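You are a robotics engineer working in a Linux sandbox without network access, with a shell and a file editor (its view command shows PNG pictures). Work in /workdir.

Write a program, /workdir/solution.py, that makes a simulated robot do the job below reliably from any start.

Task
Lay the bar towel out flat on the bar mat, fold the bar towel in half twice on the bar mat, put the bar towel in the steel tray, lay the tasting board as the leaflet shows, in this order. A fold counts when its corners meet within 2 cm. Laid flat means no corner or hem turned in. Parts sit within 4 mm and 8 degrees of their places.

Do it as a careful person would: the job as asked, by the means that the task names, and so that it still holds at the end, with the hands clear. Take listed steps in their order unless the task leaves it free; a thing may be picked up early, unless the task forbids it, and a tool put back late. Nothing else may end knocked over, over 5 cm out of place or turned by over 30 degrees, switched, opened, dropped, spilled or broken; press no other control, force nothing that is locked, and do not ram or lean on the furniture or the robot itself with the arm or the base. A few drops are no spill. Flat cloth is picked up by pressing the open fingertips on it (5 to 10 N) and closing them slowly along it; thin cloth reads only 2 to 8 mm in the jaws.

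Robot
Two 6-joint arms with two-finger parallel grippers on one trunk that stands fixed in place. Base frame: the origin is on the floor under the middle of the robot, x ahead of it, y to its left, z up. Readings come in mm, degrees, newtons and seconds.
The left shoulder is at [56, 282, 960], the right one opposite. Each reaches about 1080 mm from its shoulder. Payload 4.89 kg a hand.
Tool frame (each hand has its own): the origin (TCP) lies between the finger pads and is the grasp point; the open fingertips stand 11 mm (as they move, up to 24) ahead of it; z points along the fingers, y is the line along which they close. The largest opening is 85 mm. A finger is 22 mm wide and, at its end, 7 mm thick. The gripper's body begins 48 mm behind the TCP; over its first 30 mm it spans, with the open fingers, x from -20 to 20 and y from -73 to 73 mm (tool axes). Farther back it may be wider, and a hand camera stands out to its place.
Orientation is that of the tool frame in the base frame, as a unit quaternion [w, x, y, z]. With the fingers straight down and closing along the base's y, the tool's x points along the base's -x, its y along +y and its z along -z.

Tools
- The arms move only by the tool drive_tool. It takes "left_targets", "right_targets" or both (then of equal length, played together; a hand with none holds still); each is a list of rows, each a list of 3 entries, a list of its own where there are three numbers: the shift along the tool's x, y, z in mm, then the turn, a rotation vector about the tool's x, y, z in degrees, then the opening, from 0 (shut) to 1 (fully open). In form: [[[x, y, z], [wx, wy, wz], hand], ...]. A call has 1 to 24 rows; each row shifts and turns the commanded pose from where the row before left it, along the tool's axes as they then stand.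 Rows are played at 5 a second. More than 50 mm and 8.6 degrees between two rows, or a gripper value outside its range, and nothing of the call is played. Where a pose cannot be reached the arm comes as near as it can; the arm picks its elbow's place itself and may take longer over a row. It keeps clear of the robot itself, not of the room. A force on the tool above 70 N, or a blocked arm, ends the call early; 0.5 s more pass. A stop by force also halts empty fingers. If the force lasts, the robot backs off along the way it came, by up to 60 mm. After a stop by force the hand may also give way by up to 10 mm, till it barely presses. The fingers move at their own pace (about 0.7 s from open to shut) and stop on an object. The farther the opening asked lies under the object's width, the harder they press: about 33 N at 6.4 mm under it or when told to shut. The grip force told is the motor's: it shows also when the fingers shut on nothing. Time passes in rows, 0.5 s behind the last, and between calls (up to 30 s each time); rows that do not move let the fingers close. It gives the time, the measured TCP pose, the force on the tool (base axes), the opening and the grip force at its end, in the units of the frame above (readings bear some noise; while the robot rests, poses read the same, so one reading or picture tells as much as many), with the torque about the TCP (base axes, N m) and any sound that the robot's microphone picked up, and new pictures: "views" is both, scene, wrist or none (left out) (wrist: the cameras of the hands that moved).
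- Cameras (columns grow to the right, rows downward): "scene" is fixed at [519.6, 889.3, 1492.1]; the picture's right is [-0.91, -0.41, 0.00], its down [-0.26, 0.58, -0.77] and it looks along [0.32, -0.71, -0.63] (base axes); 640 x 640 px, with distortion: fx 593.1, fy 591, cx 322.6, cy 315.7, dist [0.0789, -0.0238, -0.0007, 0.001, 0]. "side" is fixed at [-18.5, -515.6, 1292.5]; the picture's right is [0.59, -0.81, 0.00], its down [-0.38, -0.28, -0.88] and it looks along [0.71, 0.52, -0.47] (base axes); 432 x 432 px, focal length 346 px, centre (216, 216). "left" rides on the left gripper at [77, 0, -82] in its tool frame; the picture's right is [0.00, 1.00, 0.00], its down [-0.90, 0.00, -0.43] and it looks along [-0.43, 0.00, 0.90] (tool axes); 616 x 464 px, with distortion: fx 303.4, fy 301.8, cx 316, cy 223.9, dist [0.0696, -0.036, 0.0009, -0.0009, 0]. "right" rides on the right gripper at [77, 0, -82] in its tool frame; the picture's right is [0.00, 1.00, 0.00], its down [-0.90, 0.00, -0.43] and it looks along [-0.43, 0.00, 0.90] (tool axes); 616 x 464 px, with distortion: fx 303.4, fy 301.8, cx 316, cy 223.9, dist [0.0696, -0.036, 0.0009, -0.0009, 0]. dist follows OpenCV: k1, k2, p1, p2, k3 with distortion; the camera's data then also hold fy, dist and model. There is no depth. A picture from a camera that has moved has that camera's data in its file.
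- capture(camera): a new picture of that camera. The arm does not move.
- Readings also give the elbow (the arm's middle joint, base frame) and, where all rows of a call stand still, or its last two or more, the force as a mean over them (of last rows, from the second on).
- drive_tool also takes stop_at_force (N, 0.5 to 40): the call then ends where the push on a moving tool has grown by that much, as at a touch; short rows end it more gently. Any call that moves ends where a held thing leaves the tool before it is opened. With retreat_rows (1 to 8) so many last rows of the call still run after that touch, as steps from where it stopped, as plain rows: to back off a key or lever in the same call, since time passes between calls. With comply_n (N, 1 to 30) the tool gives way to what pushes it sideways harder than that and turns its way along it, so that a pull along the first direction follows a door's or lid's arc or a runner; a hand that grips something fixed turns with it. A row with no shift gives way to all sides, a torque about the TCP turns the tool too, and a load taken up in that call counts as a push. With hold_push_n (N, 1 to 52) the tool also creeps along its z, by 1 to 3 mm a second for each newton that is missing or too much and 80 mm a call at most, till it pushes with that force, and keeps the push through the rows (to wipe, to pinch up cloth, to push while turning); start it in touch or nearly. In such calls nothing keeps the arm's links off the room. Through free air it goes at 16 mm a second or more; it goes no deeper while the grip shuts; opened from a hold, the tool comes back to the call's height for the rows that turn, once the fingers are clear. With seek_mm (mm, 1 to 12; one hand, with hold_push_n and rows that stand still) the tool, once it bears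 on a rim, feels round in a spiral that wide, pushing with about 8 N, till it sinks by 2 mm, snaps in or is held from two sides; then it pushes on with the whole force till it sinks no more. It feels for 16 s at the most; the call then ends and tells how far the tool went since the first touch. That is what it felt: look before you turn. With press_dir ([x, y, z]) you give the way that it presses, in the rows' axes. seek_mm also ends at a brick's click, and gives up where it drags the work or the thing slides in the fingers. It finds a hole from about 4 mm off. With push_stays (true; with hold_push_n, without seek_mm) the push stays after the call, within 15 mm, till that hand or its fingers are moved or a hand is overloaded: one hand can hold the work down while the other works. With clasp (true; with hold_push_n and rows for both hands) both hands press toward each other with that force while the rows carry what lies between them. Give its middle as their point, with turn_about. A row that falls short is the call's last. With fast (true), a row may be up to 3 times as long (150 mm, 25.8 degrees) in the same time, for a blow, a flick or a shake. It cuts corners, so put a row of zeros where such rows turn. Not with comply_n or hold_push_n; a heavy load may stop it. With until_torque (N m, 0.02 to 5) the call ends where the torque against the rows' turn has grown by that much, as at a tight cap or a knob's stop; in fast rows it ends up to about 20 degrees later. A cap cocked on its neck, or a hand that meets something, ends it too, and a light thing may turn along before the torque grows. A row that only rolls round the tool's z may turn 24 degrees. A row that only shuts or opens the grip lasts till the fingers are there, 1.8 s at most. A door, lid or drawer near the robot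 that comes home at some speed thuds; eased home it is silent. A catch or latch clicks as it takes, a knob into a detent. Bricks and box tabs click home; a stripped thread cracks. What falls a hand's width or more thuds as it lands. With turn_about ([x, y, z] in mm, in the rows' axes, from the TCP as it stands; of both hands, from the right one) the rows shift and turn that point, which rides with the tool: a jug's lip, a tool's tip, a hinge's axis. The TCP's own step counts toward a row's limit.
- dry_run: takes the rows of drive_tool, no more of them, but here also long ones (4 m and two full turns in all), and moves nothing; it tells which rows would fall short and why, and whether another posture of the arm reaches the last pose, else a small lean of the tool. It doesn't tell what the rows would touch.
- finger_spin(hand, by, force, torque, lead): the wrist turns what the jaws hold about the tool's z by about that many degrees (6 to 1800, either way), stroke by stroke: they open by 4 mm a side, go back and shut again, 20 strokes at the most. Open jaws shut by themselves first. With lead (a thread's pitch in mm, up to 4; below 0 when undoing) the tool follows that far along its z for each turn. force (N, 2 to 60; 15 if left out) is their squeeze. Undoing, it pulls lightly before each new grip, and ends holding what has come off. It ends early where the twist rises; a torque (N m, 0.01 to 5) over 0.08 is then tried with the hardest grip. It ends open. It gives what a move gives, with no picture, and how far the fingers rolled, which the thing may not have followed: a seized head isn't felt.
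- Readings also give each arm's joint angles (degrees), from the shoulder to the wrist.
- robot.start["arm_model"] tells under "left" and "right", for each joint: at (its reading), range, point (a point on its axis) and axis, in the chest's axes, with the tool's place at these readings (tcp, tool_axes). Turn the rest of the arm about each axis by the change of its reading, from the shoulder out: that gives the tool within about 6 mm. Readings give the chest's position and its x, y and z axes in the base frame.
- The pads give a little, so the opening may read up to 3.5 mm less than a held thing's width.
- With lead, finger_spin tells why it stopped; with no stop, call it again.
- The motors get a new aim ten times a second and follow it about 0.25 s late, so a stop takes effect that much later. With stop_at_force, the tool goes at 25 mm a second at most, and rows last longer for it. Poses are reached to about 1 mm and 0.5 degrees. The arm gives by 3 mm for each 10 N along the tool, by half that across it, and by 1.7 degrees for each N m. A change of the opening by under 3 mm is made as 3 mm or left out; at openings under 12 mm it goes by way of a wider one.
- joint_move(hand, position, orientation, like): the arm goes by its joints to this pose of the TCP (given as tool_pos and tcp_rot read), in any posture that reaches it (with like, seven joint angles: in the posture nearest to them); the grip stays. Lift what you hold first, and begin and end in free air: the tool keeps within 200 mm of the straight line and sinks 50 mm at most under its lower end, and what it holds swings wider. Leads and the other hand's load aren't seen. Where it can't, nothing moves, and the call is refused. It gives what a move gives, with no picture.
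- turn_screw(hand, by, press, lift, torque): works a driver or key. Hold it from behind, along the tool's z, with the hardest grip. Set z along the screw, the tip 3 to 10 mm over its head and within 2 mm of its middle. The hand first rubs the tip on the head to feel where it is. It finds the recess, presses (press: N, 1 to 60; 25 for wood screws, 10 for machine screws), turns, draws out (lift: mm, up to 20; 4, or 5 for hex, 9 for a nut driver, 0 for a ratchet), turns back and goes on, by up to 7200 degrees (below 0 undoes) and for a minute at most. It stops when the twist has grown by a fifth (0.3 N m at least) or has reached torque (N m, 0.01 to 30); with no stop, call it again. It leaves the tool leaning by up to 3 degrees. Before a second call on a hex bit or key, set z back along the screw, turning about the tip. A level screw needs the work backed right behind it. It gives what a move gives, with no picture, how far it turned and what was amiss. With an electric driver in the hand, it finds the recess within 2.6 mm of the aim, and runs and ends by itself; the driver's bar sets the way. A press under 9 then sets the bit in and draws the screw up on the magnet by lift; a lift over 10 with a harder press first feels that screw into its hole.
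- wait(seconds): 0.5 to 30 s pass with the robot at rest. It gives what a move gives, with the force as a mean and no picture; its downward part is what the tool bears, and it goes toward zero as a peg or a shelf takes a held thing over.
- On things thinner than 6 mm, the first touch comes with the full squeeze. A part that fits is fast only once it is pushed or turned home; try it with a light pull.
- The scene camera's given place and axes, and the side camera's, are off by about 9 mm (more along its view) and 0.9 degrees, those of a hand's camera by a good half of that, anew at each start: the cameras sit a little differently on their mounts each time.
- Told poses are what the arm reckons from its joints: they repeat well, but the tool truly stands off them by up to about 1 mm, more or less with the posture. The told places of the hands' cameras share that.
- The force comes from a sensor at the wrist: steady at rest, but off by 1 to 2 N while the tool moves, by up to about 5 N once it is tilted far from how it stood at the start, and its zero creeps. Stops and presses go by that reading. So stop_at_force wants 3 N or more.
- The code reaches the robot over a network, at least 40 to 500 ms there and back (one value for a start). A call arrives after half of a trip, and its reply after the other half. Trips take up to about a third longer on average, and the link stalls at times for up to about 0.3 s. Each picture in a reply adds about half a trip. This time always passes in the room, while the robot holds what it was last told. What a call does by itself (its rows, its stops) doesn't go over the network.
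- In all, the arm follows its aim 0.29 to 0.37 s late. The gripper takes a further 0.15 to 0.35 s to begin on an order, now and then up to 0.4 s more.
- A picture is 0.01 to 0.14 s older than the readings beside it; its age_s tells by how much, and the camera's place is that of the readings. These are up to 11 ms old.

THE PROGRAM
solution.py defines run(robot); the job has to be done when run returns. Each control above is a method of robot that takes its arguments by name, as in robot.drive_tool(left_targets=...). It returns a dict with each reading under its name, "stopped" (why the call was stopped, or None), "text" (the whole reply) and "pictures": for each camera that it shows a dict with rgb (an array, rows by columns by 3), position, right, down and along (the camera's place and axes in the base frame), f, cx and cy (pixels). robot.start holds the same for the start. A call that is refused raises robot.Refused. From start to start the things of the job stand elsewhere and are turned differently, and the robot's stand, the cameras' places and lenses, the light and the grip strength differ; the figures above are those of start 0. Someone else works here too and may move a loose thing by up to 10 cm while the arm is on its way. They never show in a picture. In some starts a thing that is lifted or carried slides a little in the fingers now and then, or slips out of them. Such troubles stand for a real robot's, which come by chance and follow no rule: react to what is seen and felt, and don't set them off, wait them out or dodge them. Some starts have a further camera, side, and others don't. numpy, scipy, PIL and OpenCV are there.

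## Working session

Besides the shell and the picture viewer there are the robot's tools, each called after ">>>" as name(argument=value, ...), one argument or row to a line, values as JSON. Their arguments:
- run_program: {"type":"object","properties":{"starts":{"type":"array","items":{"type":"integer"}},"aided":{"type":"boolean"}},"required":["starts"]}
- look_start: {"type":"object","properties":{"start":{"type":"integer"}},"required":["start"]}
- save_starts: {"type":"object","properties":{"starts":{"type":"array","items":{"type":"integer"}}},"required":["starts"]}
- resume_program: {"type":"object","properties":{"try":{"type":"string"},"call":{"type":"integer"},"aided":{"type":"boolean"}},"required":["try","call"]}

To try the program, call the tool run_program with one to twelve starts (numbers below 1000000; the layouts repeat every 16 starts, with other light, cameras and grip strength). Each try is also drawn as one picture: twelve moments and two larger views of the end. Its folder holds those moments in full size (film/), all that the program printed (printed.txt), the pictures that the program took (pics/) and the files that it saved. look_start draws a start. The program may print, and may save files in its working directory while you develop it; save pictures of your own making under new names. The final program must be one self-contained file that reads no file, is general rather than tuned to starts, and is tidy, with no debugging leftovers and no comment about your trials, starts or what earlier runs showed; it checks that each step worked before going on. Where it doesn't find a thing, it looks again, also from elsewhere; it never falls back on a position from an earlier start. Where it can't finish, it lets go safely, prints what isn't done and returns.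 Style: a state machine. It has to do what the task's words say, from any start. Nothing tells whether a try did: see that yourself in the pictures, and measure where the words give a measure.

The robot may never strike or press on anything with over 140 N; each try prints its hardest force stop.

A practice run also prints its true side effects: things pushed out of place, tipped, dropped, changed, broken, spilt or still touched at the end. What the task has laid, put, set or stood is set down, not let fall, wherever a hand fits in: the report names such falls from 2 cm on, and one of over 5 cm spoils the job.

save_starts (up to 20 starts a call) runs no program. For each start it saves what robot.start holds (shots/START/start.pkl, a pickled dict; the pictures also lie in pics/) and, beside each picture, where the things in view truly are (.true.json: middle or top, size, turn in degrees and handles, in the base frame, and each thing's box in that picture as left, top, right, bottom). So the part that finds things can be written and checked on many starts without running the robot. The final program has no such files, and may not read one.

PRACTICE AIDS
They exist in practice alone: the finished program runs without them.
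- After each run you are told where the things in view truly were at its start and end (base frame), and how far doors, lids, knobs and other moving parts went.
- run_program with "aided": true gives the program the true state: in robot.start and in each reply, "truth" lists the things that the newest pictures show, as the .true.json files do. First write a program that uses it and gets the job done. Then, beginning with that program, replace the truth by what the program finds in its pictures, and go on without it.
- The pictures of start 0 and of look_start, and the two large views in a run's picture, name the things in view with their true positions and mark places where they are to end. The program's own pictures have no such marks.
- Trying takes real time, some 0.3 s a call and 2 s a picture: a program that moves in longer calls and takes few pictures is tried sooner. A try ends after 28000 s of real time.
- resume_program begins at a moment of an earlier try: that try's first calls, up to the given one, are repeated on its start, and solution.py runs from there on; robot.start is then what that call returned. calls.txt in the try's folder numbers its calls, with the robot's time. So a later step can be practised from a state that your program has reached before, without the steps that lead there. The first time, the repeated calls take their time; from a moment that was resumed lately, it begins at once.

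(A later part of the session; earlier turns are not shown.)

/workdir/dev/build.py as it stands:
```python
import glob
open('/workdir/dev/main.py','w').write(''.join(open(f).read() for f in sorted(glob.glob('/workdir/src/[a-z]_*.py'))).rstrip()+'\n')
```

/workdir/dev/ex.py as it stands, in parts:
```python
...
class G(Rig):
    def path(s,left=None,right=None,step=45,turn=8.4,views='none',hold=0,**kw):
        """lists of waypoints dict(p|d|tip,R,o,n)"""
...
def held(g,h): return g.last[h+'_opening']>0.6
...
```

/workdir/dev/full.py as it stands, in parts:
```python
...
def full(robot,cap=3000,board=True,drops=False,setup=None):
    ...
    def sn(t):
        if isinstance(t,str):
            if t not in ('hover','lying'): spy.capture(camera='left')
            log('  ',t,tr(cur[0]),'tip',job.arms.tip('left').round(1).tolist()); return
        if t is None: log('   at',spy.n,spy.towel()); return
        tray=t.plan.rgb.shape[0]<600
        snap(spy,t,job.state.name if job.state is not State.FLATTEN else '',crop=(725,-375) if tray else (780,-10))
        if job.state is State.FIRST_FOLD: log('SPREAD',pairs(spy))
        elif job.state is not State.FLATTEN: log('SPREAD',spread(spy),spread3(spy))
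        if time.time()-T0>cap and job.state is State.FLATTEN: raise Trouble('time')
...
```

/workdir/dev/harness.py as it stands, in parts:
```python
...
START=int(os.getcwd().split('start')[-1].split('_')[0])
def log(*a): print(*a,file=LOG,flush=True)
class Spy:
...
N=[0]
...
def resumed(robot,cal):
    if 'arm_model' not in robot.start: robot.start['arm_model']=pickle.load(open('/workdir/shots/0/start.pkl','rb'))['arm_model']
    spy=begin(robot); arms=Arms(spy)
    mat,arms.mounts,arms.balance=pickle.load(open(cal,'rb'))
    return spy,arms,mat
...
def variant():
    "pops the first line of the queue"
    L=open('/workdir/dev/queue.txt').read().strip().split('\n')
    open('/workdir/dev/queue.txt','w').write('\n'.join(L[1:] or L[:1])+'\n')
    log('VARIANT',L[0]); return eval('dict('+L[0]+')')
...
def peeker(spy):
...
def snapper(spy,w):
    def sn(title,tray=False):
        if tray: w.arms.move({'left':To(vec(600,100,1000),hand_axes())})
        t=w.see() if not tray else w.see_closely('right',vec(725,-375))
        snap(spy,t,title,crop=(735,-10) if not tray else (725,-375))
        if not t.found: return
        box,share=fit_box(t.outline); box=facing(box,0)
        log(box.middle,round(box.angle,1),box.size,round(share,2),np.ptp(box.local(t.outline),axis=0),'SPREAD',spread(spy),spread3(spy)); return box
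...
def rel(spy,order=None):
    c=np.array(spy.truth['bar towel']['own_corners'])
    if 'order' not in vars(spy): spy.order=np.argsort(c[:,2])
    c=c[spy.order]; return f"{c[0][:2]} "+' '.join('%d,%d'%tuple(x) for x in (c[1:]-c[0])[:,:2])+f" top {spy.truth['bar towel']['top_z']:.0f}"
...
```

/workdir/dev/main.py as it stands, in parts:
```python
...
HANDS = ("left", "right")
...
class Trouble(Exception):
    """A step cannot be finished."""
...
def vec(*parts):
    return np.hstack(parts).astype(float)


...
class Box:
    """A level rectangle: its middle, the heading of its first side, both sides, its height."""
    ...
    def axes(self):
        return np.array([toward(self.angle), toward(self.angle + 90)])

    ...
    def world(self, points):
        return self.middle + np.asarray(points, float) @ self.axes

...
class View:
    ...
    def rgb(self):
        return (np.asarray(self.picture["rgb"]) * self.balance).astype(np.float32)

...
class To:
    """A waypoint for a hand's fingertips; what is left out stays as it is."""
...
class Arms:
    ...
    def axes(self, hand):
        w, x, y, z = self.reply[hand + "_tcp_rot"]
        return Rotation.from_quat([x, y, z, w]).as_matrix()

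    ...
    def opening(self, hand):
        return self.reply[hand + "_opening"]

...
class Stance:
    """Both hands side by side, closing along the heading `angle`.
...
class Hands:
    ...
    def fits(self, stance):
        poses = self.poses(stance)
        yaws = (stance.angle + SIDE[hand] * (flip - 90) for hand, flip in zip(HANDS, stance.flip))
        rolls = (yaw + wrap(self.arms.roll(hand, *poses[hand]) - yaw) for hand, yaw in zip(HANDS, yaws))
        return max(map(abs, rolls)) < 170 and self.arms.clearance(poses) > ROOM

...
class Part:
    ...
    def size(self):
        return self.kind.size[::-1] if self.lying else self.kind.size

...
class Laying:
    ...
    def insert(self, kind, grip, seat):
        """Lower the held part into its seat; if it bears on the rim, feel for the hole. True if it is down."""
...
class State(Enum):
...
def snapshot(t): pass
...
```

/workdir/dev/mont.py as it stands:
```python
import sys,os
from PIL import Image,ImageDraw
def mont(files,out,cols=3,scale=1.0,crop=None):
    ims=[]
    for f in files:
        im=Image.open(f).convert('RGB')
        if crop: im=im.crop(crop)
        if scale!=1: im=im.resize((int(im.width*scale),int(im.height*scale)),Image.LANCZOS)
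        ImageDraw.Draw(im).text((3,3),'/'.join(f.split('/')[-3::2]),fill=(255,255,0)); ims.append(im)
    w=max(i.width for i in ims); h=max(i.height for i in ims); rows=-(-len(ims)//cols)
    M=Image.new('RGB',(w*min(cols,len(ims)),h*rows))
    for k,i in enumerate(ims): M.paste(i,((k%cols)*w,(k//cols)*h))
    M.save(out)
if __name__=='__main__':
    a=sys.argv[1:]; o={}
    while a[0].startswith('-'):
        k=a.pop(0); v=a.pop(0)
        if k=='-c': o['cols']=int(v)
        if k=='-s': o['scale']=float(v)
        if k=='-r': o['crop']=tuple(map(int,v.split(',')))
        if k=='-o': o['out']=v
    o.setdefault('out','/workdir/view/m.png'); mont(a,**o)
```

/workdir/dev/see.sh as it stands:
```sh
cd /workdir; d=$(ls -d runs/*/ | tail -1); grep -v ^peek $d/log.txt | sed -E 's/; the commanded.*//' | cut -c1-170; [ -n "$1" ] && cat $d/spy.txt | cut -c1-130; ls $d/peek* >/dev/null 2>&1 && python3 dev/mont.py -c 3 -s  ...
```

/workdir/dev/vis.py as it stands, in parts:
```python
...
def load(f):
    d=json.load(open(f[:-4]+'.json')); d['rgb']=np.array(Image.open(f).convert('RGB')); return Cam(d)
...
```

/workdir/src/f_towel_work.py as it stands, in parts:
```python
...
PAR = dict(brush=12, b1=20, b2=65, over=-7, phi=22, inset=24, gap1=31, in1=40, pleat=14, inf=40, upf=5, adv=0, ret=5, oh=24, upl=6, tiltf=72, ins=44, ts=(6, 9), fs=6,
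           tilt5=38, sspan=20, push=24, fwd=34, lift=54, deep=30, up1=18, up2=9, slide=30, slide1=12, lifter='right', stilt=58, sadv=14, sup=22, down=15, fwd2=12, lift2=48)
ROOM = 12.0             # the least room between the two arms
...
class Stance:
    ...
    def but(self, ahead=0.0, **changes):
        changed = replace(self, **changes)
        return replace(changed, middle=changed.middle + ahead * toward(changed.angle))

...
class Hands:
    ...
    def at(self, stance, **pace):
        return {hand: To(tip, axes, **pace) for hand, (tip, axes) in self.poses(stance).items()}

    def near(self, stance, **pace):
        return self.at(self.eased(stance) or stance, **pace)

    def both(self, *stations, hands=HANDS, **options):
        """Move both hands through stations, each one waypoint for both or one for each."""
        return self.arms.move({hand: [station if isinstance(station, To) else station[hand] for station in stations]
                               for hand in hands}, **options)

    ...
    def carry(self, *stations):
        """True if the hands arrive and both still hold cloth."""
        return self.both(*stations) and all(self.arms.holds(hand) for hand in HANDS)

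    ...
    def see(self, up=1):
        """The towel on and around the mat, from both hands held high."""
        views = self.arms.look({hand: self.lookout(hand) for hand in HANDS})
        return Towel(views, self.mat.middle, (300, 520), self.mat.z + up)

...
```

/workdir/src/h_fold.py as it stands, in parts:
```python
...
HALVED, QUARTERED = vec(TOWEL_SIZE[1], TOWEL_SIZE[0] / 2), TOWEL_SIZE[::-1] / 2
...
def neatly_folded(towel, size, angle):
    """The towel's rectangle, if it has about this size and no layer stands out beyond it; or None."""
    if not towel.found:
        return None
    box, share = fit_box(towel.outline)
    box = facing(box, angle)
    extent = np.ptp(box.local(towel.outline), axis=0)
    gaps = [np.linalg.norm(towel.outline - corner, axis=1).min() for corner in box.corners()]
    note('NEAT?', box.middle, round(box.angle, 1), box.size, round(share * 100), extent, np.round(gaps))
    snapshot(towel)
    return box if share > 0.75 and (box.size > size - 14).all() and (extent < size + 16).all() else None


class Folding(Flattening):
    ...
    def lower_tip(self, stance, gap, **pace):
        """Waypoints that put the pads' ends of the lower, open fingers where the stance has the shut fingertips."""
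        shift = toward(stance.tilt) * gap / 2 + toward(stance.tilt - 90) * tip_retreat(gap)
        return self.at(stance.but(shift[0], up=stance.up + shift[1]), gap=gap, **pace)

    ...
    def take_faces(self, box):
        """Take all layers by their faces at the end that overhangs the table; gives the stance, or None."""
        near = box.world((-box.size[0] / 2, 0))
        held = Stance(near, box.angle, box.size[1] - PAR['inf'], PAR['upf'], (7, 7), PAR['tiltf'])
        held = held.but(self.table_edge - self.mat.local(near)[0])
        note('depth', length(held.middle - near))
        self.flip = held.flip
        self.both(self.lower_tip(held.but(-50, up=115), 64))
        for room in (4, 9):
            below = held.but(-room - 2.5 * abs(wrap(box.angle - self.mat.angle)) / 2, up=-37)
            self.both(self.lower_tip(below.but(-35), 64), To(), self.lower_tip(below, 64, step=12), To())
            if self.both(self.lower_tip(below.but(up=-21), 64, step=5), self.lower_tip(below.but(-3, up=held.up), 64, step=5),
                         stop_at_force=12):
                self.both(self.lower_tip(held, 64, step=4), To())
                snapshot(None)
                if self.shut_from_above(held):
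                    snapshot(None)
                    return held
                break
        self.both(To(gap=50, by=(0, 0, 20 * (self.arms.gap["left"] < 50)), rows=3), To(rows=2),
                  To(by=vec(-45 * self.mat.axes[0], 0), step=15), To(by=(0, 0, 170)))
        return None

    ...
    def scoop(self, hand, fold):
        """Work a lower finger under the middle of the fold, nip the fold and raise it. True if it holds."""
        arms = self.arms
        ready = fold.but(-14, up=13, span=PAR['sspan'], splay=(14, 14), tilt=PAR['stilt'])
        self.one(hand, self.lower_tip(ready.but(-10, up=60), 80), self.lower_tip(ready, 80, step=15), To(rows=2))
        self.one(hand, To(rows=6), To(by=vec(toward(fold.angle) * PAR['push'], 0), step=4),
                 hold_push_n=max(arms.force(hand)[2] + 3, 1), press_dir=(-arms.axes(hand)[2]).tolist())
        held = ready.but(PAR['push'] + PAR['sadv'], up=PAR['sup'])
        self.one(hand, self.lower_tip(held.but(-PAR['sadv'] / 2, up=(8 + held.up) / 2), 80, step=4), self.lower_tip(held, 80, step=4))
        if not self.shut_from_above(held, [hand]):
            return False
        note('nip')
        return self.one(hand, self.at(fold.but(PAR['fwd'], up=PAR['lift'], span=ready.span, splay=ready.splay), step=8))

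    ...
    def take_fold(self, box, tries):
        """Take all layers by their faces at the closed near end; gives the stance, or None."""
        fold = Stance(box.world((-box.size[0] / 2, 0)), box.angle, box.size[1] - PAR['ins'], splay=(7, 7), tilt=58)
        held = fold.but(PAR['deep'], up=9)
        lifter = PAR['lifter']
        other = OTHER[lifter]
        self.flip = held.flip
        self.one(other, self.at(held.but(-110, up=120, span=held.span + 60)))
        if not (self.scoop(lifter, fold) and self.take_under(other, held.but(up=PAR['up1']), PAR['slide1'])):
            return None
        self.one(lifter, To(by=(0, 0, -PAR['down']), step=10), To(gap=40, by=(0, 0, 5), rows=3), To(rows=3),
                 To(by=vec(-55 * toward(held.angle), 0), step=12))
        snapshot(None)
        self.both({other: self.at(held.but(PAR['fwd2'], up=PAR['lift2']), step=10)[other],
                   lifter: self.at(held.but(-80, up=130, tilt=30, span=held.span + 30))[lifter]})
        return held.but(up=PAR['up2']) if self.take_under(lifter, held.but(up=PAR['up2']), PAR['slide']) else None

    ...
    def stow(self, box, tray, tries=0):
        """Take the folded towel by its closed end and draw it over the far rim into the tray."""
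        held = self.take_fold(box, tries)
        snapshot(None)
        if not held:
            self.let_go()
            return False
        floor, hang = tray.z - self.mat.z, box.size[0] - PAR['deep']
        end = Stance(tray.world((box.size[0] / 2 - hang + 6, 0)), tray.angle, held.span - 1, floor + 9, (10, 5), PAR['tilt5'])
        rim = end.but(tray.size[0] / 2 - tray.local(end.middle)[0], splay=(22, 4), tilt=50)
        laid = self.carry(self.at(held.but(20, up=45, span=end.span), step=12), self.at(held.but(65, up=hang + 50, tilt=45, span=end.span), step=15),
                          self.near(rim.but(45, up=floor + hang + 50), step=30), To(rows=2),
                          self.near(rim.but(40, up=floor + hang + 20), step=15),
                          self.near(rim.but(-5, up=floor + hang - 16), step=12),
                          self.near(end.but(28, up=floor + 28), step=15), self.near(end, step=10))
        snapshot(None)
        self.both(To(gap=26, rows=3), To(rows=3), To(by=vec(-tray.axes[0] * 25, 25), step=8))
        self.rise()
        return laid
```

View /workdir/view/m.png

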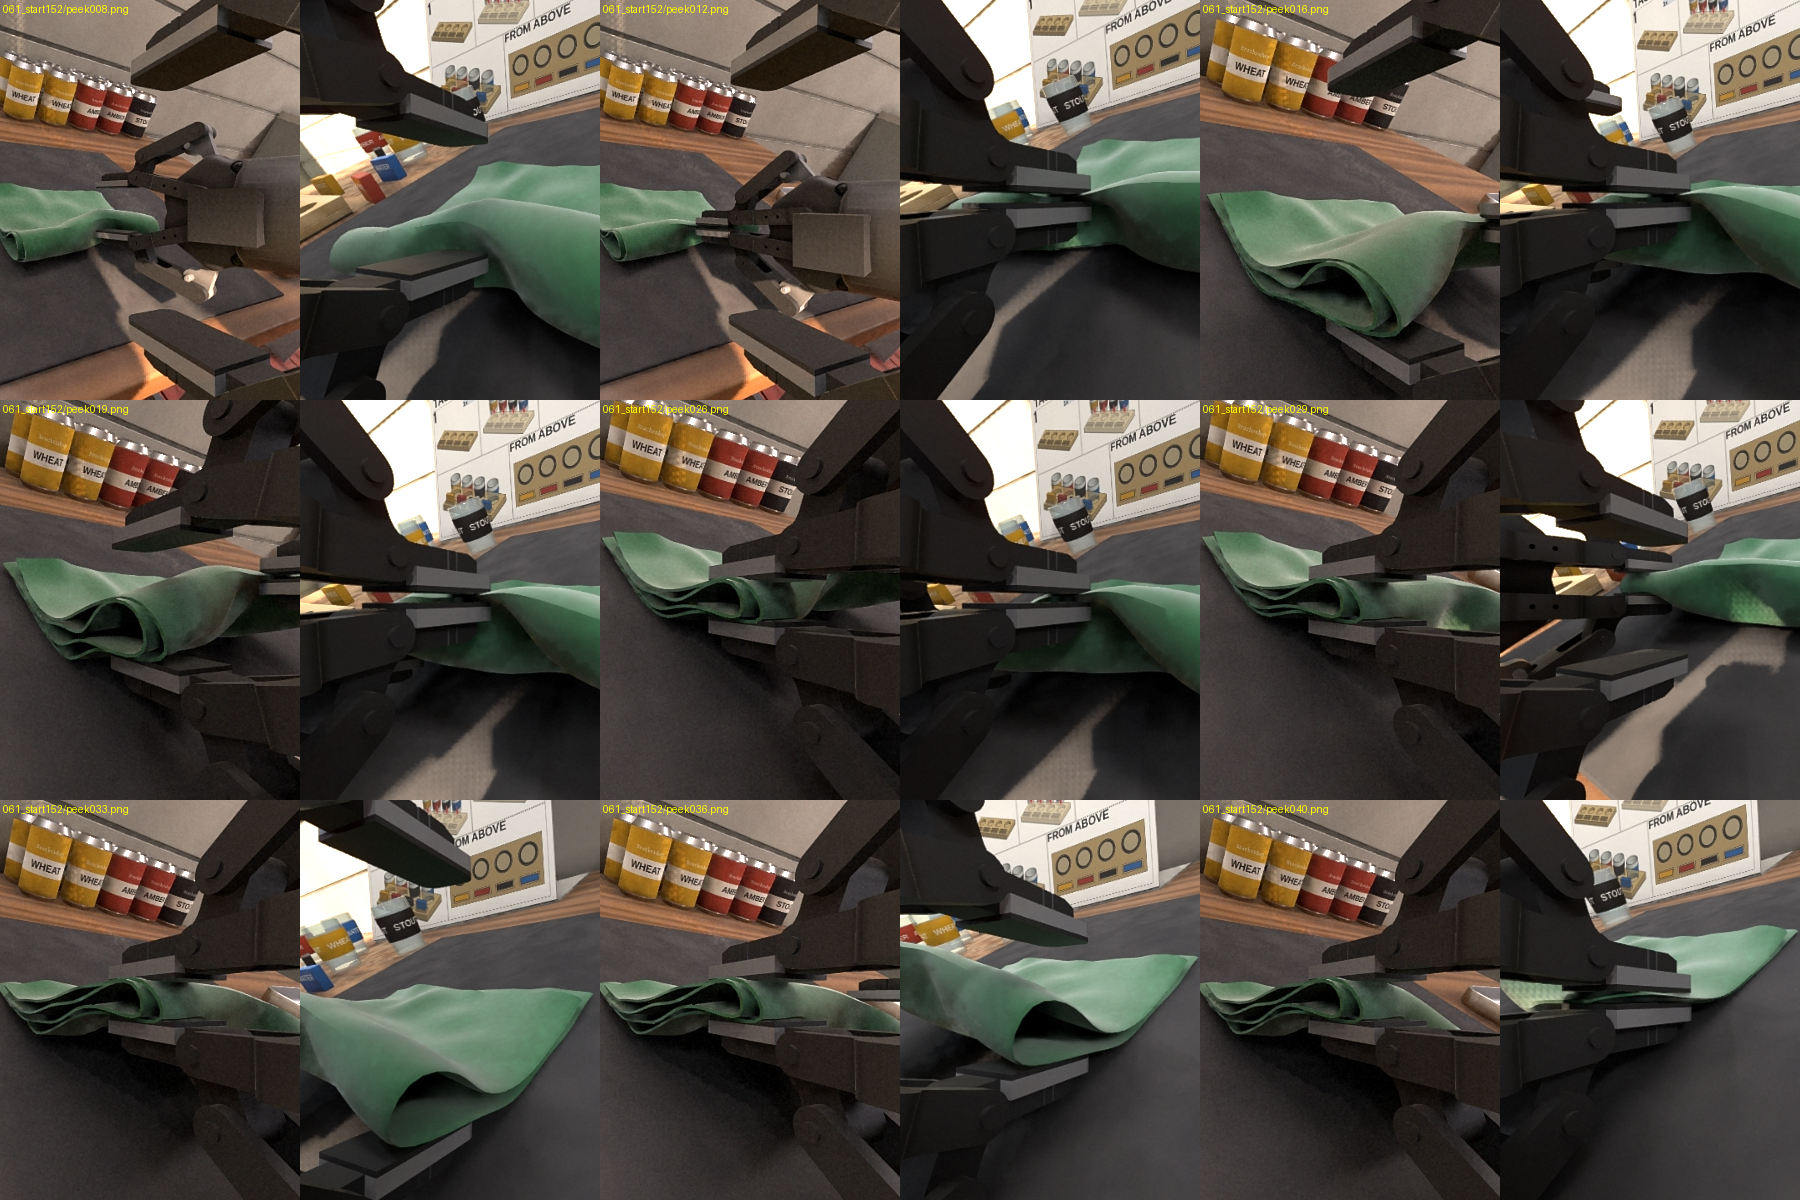

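```bash
cd /workdir; python3 - <<'E'
s=open('src/h_fold.py').read()
s=s.replace("floor, hang = tray.z - self.mat.z, box.size[0] - PAR['deep']","floor, hang = tray.z - self.mat.z, box.size[0] - PAR['deep'] + PAR['less']")
s=s.replace("self.both(To(gap=26, rows=3), To(rows=3), To(by=vec(-tray.axes[0] * 25, 25), step=8))","self.both(self.lower_tip(end, PAR['rgap'], rows=4), To(rows=3), To(by=vec(-tray.axes[0] * PAR['rb'], PAR['ru']), step=8))")
s=s.replace("held.but(20, up=45, span=end.span), step=12), self.at(held.but(65, up=hang + 50","held.but(15, up=40, span=end.span), step=12), self.at(held.but(hang - 30, up=hang + 50")
open('src/h_fold.py','w').write(s)
s=open('src/f_towel_work.py').read()
s=s.replace("tilt5=38,","less=10, rgap=36, rb=45, ru=35, tilt5=45,").replace("fwd=34, lift=54, deep=30, up1=18, up2=9, slide=30, slide1=12,","fwd=32, lift=58, deep=60, up1=16, up2=14, slide=30, slide1=20,").replace("down=15,","down=5,").replace("fwd2=12, lift2=48","fwd2=8, lift2=45")
open('src/f_towel_work.py','w').write(s)
E
python3 dev/build.py; grep -n "PAR = " -A2 src/f_towel_work.py
cat > solution.py <<'E'
import sys
sys.path.insert(0,'/workdir/dev')
from harness import *
def run(robot):
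    d=f'/workdir/runs/{"060" if START>143 else "045"}_start{START}'
    spy,arms,mat=resumed(robot,d+'/cal.pkl')
    w=Folding(arms,mat); w.table_edge=590-mat.middle[0]
    PAR.update(variant())
    pk=peeker(spy); sn=snapper(spy,w)
    def peek(t=None): pk(); log('  ',spy.n,rel(spy),arms.opening('left'),arms.opening('right'))
    box=sn('fold2'); log(rel(spy))
    sfa=w.shut_from_above
    def sfa2(held,hands=HANDS):
        ok=sfa(held,hands); peek(); return ok
    w.shut_from_above=sfa2
    main.snapshot=peek; log(w.stow(box,Box(vec(725,-375),0,vec(184,234),744))); sn('tray',True); log(rel(spy))
E
echo "lifter='right'" > dev/queue.txt
```

```text
3:PAR = dict(brush=12, b1=20, b2=65, over=-7, phi=22, inset=24, gap1=31, in1=40, pleat=14, inf=40, upf=5, adv=0, ret=5, oh=24, upl=6, tiltf=72, ins=44, ts=(6, 9), fs=6,
4-           less=10, rgap=36, rb=45, ru=35, tilt5=45, sspan=20, push=24, fwd=32, lift=58, deep=60, up1=16, up2=14, slide=30, slide1=20, lifter='right', stilt=58, sadv=14, sup=22, down=5, fwd2=8, lift2=45)
5-ROOM = 12.0             # the least room between the two arms
```

>>> resume_program(
  try="060_start152",
  call=93,
  aided=true,
)

```text
start 152: the program ran to its end; ended at 342 s after 20 calls; force stops 1, the hardest at 77 N; side effects: none; picture: runs/062_start152/film.png
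truly, at the start (base frame, mm): bar towel middle [945.0, -341.0, 761.0], its own corners [[885.0, -362.0, 741.0], [950.0, -431.0, 759.0], [985.0, -422.0, 744.0], [872.0, -274.0, 741.0]], 20% lying open; bar mat top [800.0, -10.0, 744.0], turned -90.0 degrees; towel tray top [725.0, -375.0, 744.0], turned -90.0 degrees; yellow taster glass middle [902.0, 334.0, 776.0], turned -111.0 degrees; yellow name block middle [793.0, 395.0, 756.0], turned -84.0 degrees; red taster glass middle [935.0, 518.0, 776.0], turned -68.0 degrees; red name block middle [787.0, 236.0, 756.0], turned -101.0 degrees; black taster glass middle [944.0, 226.0, 776.0], turned -124.0 degrees; black name block middle [898.0, 432.0, 756.0], turned -110.0 degrees; blue taster glass middle [967.0, 418.0, 776.0], turned -104.0 degrees; blue name block middle [838.0, 288.0, 756.0], turned -87.0 degrees; steel tray middle [725.0, -375.0, 751.0], turned -90.0 degrees
truly, at the end (base frame, mm): bar towel middle [754.0, -19.0, 751.0], its own corners [[818.0, 65.0, 750.0], [802.0, 61.0, 749.0], [802.0, 61.0, 759.0], [810.0, 60.0, 748.0]], 25% lying open; bar mat top [800.0, -10.0, 744.0], turned -90.0 degrees; towel tray top [725.0, -375.0, 744.0], turned -90.0 degrees; yellow taster glass middle [902.0, 334.0, 776.0], turned -111.0 degrees; yellow name block middle [793.0, 395.0, 756.0], turned -84.0 degrees; red taster glass middle [935.0, 518.0, 776.0], turned -68.0 degrees; red name block middle [787.0, 236.0, 756.0], turned -101.0 degrees; black taster glass middle [944.0, 226.0, 776.0], turned -124.0 degrees; black name block middle [898.0, 432.0, 756.0], turned -110.0 degrees; blue taster glass middle [967.0, 418.0, 776.0], turned -104.0 degrees; blue name block middle [838.0, 288.0, 756.0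], turned -87.0 degrees; steel tray middle [725.0, -375.0, 751.0], turned -90.0 degrees; tasting board middle [705.0, 370.0, 755.0], turned -90.0 degrees
```

```bash
cd /workdir; bash dev/see.sh
```

```text
VARIANT lifter='right'
== 0 fold2 t304 #1 real6 (822 63 749) (806 63 749) (806 63 760) (813 59 747) open 0.26 top 766
[756. -19.] 0.9 [129. 168.] 0.97 [135. 170.] SPREAD 16 19
[813.  59.] 9,4 -7,4 -7,4 top 766
323s #7 grip 23.6 o 84.0 3.7
   9 [813.  59.] 9,5 -7,5 -5,5 top 776 84.0 3.7
323s #9 nip o 84.0 3.7
   !! 11 stopped in row 12 (right hand): the force on the tool passed its limit at 77 N (the readings are from after the stop) (hand on the other arm)
   13 [811.  60.] 7,5 -9,1 -9,0 top 800 79.9 3.7
328s #13 under left o 79.9 3.7
   15 [810.  60.] 8,5 -8,1 -8,0 top 800 79.9 3.7
False
== 1 tray t342 #20 real77 (818 65 750) (802 61 749) (802 61 759) (810 60 748) open 0.25 top 778
[810.  60.] 8,5 -8,1 -8,1 top 778
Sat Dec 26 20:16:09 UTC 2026
```

View /workdir/view/m.png

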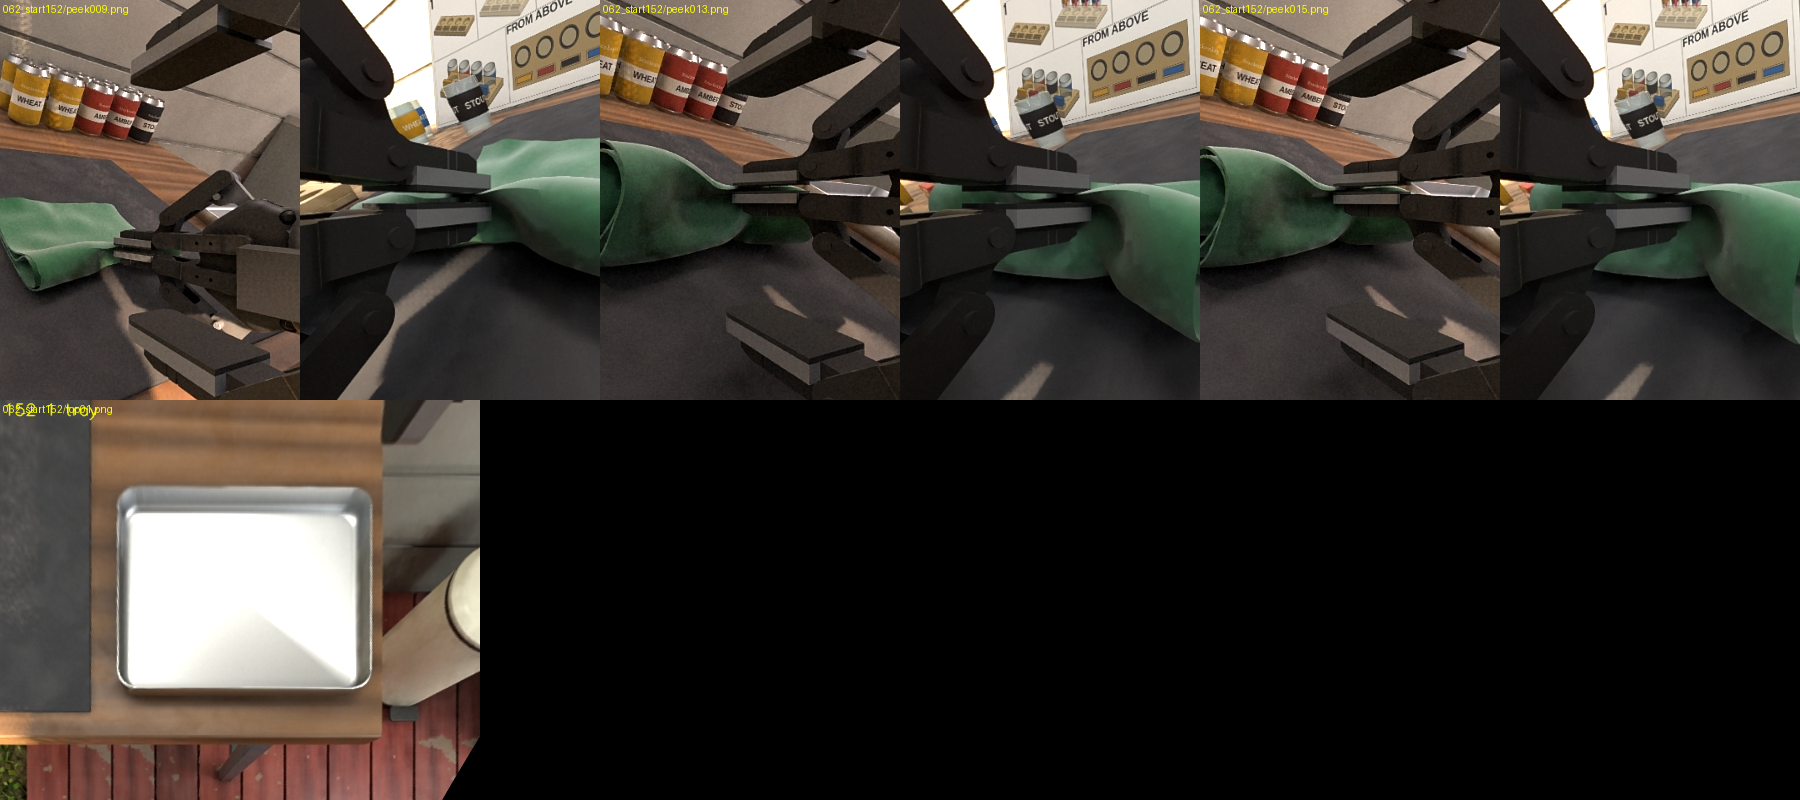

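```bash
cd /workdir; cat dev/fake.py | head -20; python3 - <<'E'
import sys,pickle; sys.path.insert(0,'dev')
from main import *
class R: pass
for st in (0,5,9):
  r=R(); r.start=pickle.load(open(f'shots/{st}/start.pkl','rb')); arms=Arms(r); print(arms.shoulder)
mat=Box(vec(800,-10),0,vec(370,430),744); w=Folding(arms,mat)
for name,x,up in (('high',862,128),('rim',857,98),('touch',812,62),('mid',745,28),('end',717,9)):
    for sp in (7,14,20,26):
        ok=[t for t in range(0,72,4) if w.fits(Stance(vec(x,-375),0,123,up,(sp,7),t))]
        print(name,sp,(ok[0],ok[-1]) if ok else None,end=' | ')
    print()
E
```

```text
import pickle
from main import *
class R: start=pickle.load(open('/workdir/shots/0/start.pkl','rb'))
arms=Arms(R)
{'left': array([ 60. , 420. , 960.3]), 'right': array([  60. , -420. ,  960.3])}
{'left': array([ 59.9, 419.9, 960.1]), 'right': array([  59.9, -420.1,  960.1])}
{'left': array([ 60. , 420.1, 960.1]), 'right': array([  60. , -419.9,  960.1])}
high 7 None | high 14 None | high 20 None | high 26 (48, 68) | 
rim 7 None | rim 14 None | rim 20 None | rim 26 (44, 68) | 
touch 7 None | touch 14 (40, 68) | touch 20 (32, 68) | touch 26 (24, 68) | 
mid 7 (24, 68) | mid 14 (16, 68) | mid 20 (12, 68) | mid 26 (4, 68) | 
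end 7 (16, 68) | end 14 (8, 68) | end 20 (4, 68) | end 26 (0, 68) | 
```

```bash
cd /workdir; python3 - <<'E'
import sys,pickle; sys.path.insert(0,'dev')
from fake import *
mat=Box(vec(800,-10),0,vec(370,430),744); w=Folding(arms,mat)
for x,up in ((810,115),(800,115),(790,115),(780,115),(790,65),(775,65)):
    for sp in (10,14,18):
        ok=[t for t in range(0,72,4) if w.fits(Stance(vec(x,-367),0,123,up,(sp,7),t))]
        print(x,up,sp,(ok[0],ok[-1]) if ok else None,end=' | ')
    print()
s=open('src/h_fold.py').read()
a=s.index("        end = Stance(tray.world((box.size[0] / 2 - hang"); b=s.index("        snapshot(None)\n        self.both(self.lower_tip(end")
s=s[:a]+'''        end = held.but(middle=tray.world((box.size[0] / 2 - hang + 6, 6)), angle=tray.angle, up=floor + 10, tilt=PAR['tilt5'])
        over = end.but(PAR['ahead'], up=floor + hang + 40, tilt=held.tilt)
        laid = self.carry(self.at(held.but(15, up=45), step=12), self.at(held.but(hang - 35, up=over.up), step=15),
                          self.near(over, step=30), To(rows=2))
        snapshot(None)
        laid = laid and self.carry(self.near(over.but(-5, up=floor + hang - 5), step=12), self.near(end.but(PAR['ahead'] - 35, up=floor + 36), step=10),
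                          self.near(end, step=10))
'''+s[b:]
s=s.replace("box.size[1] - PAR['ins'], splay=(7, 7), tilt=58)","box.size[1] - PAR['ins'], splay=PAR['splay'], tilt=58)")
s=s.replace("splay=(14, 14), tilt=PAR['stilt']","splay=(18, 18), tilt=PAR['stilt']")
open('src/h_fold.py','w').write(s)
s=open('src/f_towel_work.py').read()
s=s.replace("less=10,","splay=(15, 7), ahead=65, less=10,").replace("sspan=20","sspan=32").replace("slide1=20","slide1=16")
open('src/f_towel_work.py','w').write(s)
E
python3 dev/build.py
```

```text
810 115 10 (40, 68) | 810 115 14 (36, 68) | 810 115 18 (32, 68) | 
800 115 10 (36, 68) | 800 115 14 (32, 68) | 800 115 18 (28, 68) | 
790 115 10 (32, 68) | 790 115 14 (28, 68) | 790 115 18 (24, 68) | 
780 115 10 (32, 68) | 780 115 14 (28, 68) | 780 115 18 (20, 68) | 
790 65 10 (32, 68) | 790 65 14 (28, 68) | 790 65 18 (24, 68) | 
775 65 10 (28, 68) | 775 65 14 (24, 68) | 775 65 18 (20, 68) | 
```

>>> resume_program(
  try="060_start152",
  call=93,
  aided=true,
)

```text
start 152: the program ran to its end; ended at 379 s after 43 calls; force stops 0; side effects: none; picture: runs/063_start152/film.png
truly, at the start (base frame, mm): bar towel middle [945.0, -341.0, 761.0], its own corners [[885.0, -362.0, 741.0], [950.0, -431.0, 759.0], [985.0, -422.0, 744.0], [872.0, -274.0, 741.0]], 20% lying open; bar mat top [800.0, -10.0, 744.0], turned -90.0 degrees; towel tray top [725.0, -375.0, 744.0], turned -90.0 degrees; yellow taster glass middle [902.0, 334.0, 776.0], turned -111.0 degrees; yellow name block middle [793.0, 395.0, 756.0], turned -84.0 degrees; red taster glass middle [935.0, 518.0, 776.0], turned -68.0 degrees; red name block middle [787.0, 236.0, 756.0], turned -101.0 degrees; black taster glass middle [944.0,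 226.0, 776.0], turned -124.0 degrees; black name block middle [898.0, 432.0, 756.0], turned -110.0 degrees; blue taster glass middle [967.0, 418.0, 776.0], turned -104.0 degrees; blue name block middle [838.0, 288.0, 756.0], turned -87.0 degrees; steel tray middle [725.0, -375.0, 751.0], turned -90.0 degrees
truly, at the end (base frame, mm): bar towel middle [723.0, -365.0, 749.0], its own corners [[798.0, -286.0, 747.0], [777.0, -289.0, 748.0], [776.0, -288.0, 757.0], [787.0, -290.0, 745.0]], 27% lying open; bar mat top [800.0, -10.0, 744.0], turned -90.0 degrees; towel tray top [725.0, -375.0, 744.0], turned -90.0 degrees; yellow taster glass middle [902.0, 334.0, 776.0], turned -111.0 degrees; yellow name block middle [793.0, 395.0, 756.0], turned -84.0 degrees; red taster glass middle [935.0, 518.0, 776.0], turned -68.0 degrees; red name block middle [787.0, 236.0, 756.0], turned -101.0 degrees; black taster glass middle [944.0, 226.0, 776.0], turned -124.0 degrees; black name block middle [898.0, 432.0, 756.0], turned -110.0 degrees; blue taster glass middle [967.0, 418.0, 776.0], turned -104.0 degrees; blue name block middle [838.0, 288.0, 756.0], turned -87.0 degrees; steel tray middle [725.0, -375.0, 751.0], turned -90.0 degrees; tasting board middle [705.0, 370.0, 755.0], turned -90.0 degrees
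```

```bash
cd /workdir; bash dev/see.sh
```

```text
VARIANT lifter='right'
== 0 fold2 t304 #1 real7 (822 63 749) (806 63 749) (806 63 760) (813 59 747) open 0.26 top 766
[756. -19.] 0.9 [129. 168.] 0.97 [135. 170.] SPREAD 16 19
[813.  59.] 9,4 -7,4 -7,4 top 766
323s #7 grip 23.5 o 84.0 3.1
   9 [813.  60.] 9,5 -6,4 -5,5 top 777 84.0 3.1
323s #9 nip o 84.0 3.1
   13 [815.  60.] 9,3 -8,2 -7,2 top 808 79.9 3.1
335s #15 grip 16.0 o 4.8 3.1
337s #16 grip 23.5 o 4.4 3.1
   18 [814.  60.] 10,4 -8,2 -8,3 top 808 4.4 3.1
337s #18 under left o 4.4 3.1
   21 [814.  60.] 11,4 -8,2 -8,3 top 796 4.4 39.4
   25 [809.  65.] 11,1 -7,-1 -2,0 top 822 4.4 80.9
354s #27 grip 23.3 o 4.4 3.1
   29 [809.  65.] 11,1 -7,-1 -2,0 top 822 4.4 3.1
354s #29 under right o 4.4 3.1
   31 [809.  65.] 11,1 -7,-1 -2,0 top 822 4.4 3.1
   34 [ 800. -290.] 1,4 13,2 25,1 top 901 4.4 3.1
   37 [ 781. -289.] 10,4 -10,1 -11,1 top 802 4.4 3.1
True
== 1 tray t379 #43 real290 (798 -286 747) (777 -289 748) (776 -288 757) (787 -290 745) open 0.27 top 768
[ 728. -368.] -2.0 [134. 167.] 0.87 [141. 170.] SPREAD 22 24
[ 787. -290.] 11,4 -10,1 -11,2 top 768
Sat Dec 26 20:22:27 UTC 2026
```

View /workdir/view/m.png

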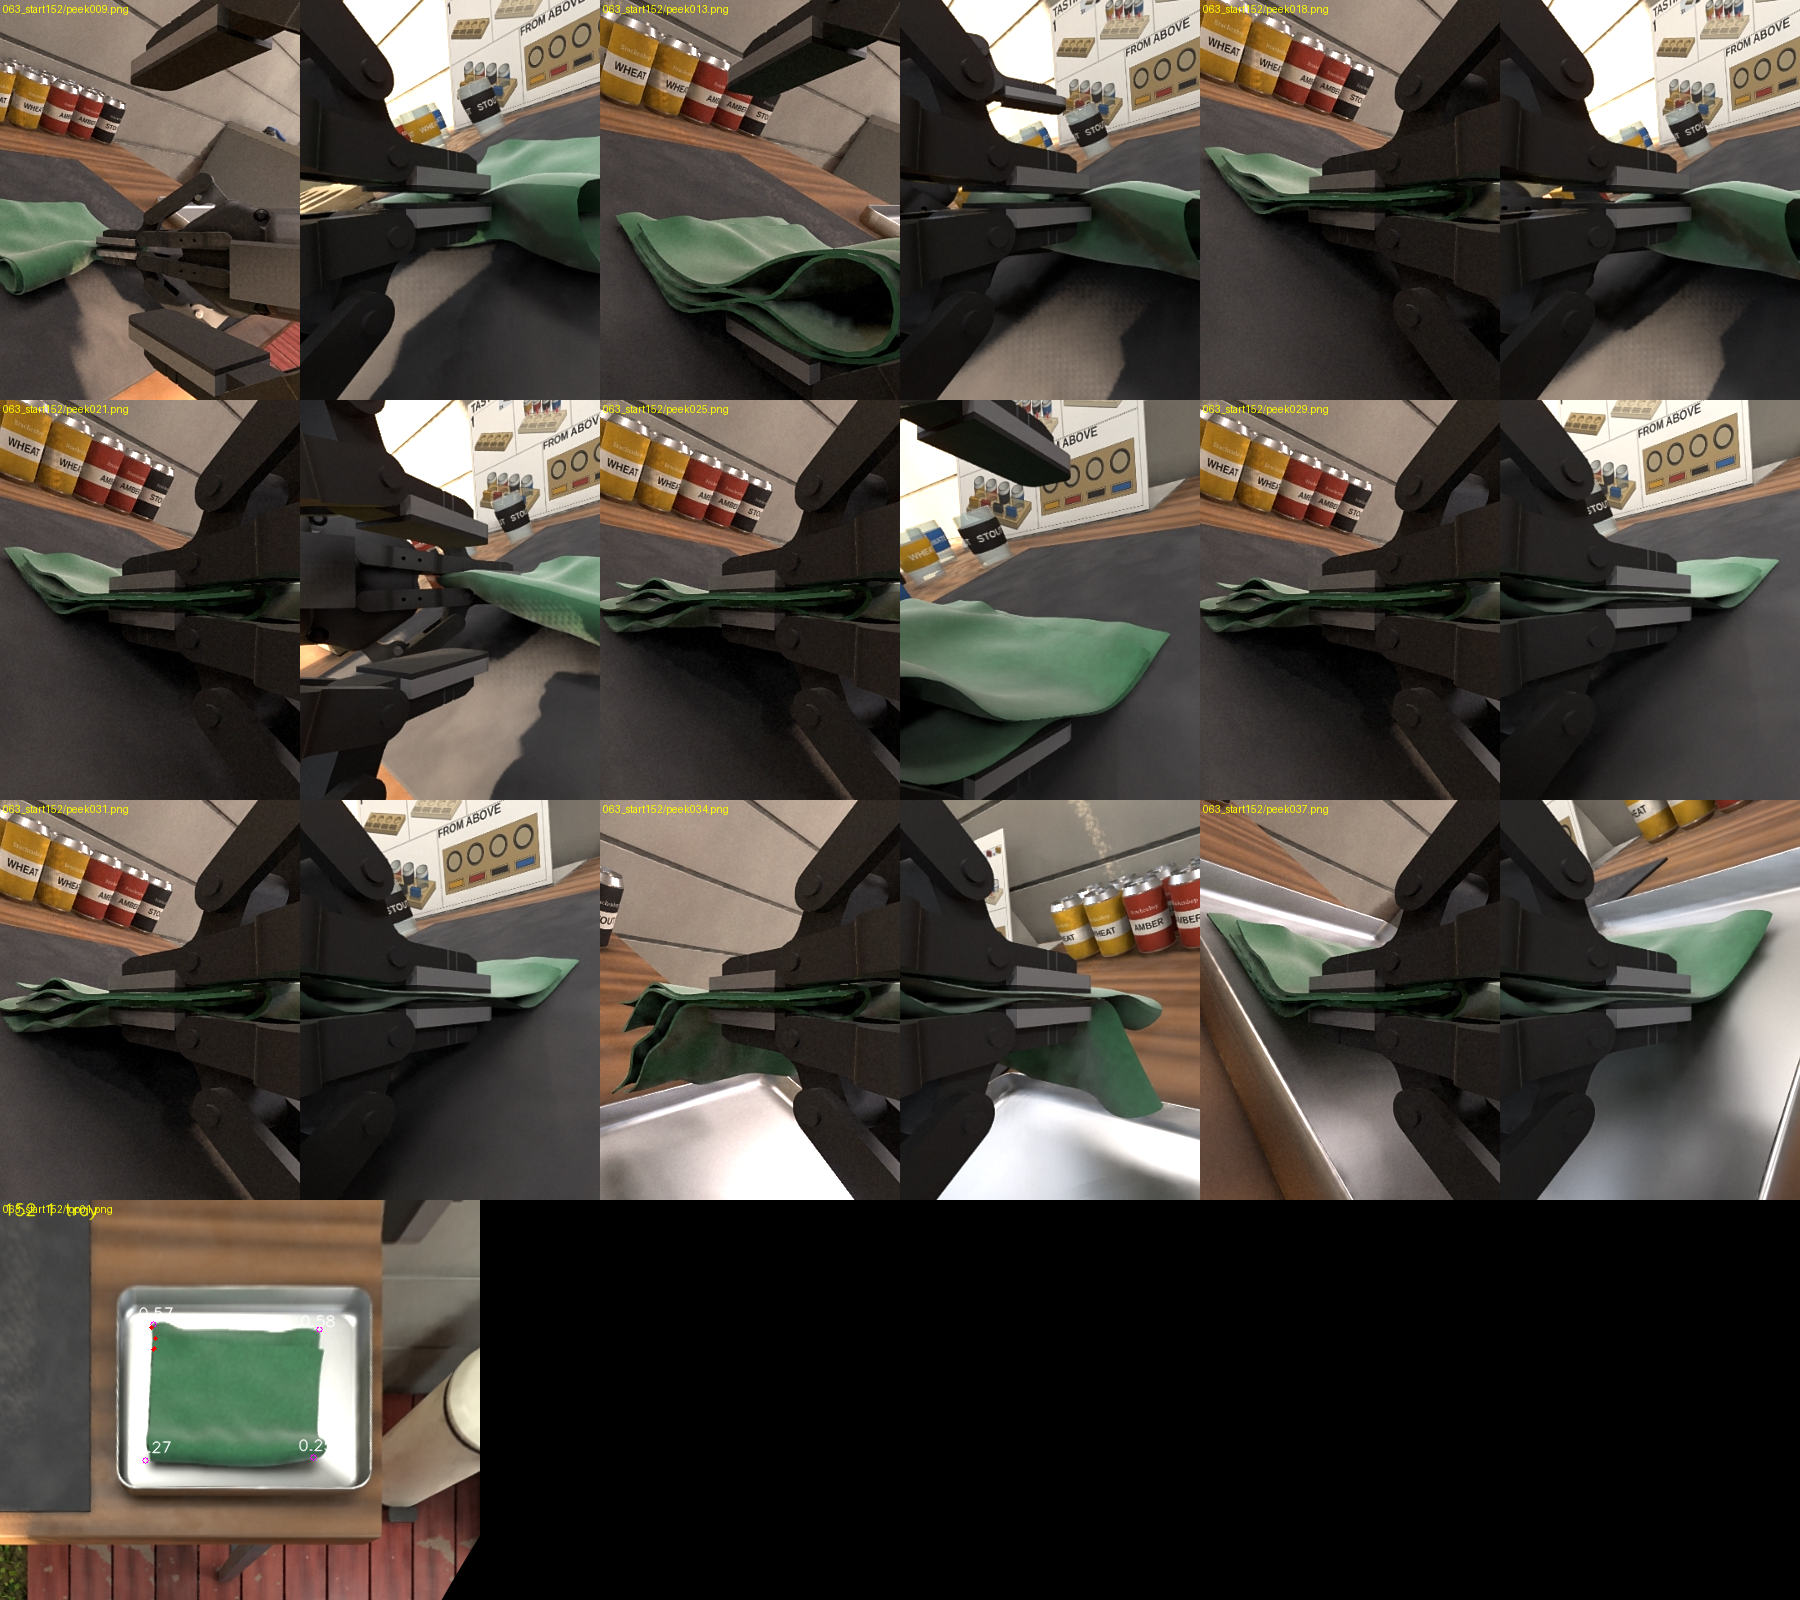

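```bash
cd /workdir; python3 - <<'E'
s=open('src/f_towel_work.py').read()
s=s.replace("deep=60","deep=56").replace("less=10","less=2").replace("lift2=45","lift2=34").replace("up2=14","up2=20").replace("fwd2=8","fwd2=4")
open('src/f_towel_work.py','w').write(s)
s=open('src/h_fold.py').read()
s=s.replace("return box if share > 0.75 and (box.size > size - 14).all() and (extent < size + 16).all() else None",
"return box if share > 0.82 and (box.size > size - (24, 12)).all() and (extent < size + (14, 7)).all() else None")
open('src/h_fold.py','w').write(s)
s=open('dev/full.py').read()
s=s.replace("        tray=t.plan.rgb.shape[0]<600\n","        tray=t.plan.rgb.shape[0]<600\n        if job.state is not State.FLATTEN: pickle.dump((job.state.name,t.outline,spy.truth['bar towel']),open(f'outline{N[0]:02d}.pkl','wb'))\n")
open('dev/full.py','w').write(s)
E
python3 dev/build.py; cat > solution.py <<'E'
import sys
sys.path.insert(0,'/workdir/dev')
from full import *
V=[('R58',dict(lifter='right',tilt5=45)),('L58',dict(lifter='left',tilt5=45))]
def run(robot):
    def setup(job,spy,rnd):
        w=job.cloth; stow=job.stow
        def trials():
            for k in range(3):
                name,v=V[(START+k)%2]; PAR.update(v); log('TRIAL',name,rel(spy))
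                if k==2 or time.time()-T0>1200: break
                ok=w.stow(job.towel,Box(w.mat.world((-30,-10)),0,vec(184,234),w.mat.z))
                job.towel=neatly_folded(w.see(10),QUARTERED,w.mat.angle); log('RESULT',ok,rel(spy))
                if not job.towel: raise Trouble('messy')
            nxt=stow(); log('RESULT tray',nxt.name,rel(spy)); raise Trouble('enough')
        job.stow=trials
    full(robot,cap=1150,board=False,setup=setup)
E
```

```text
(no output)
```

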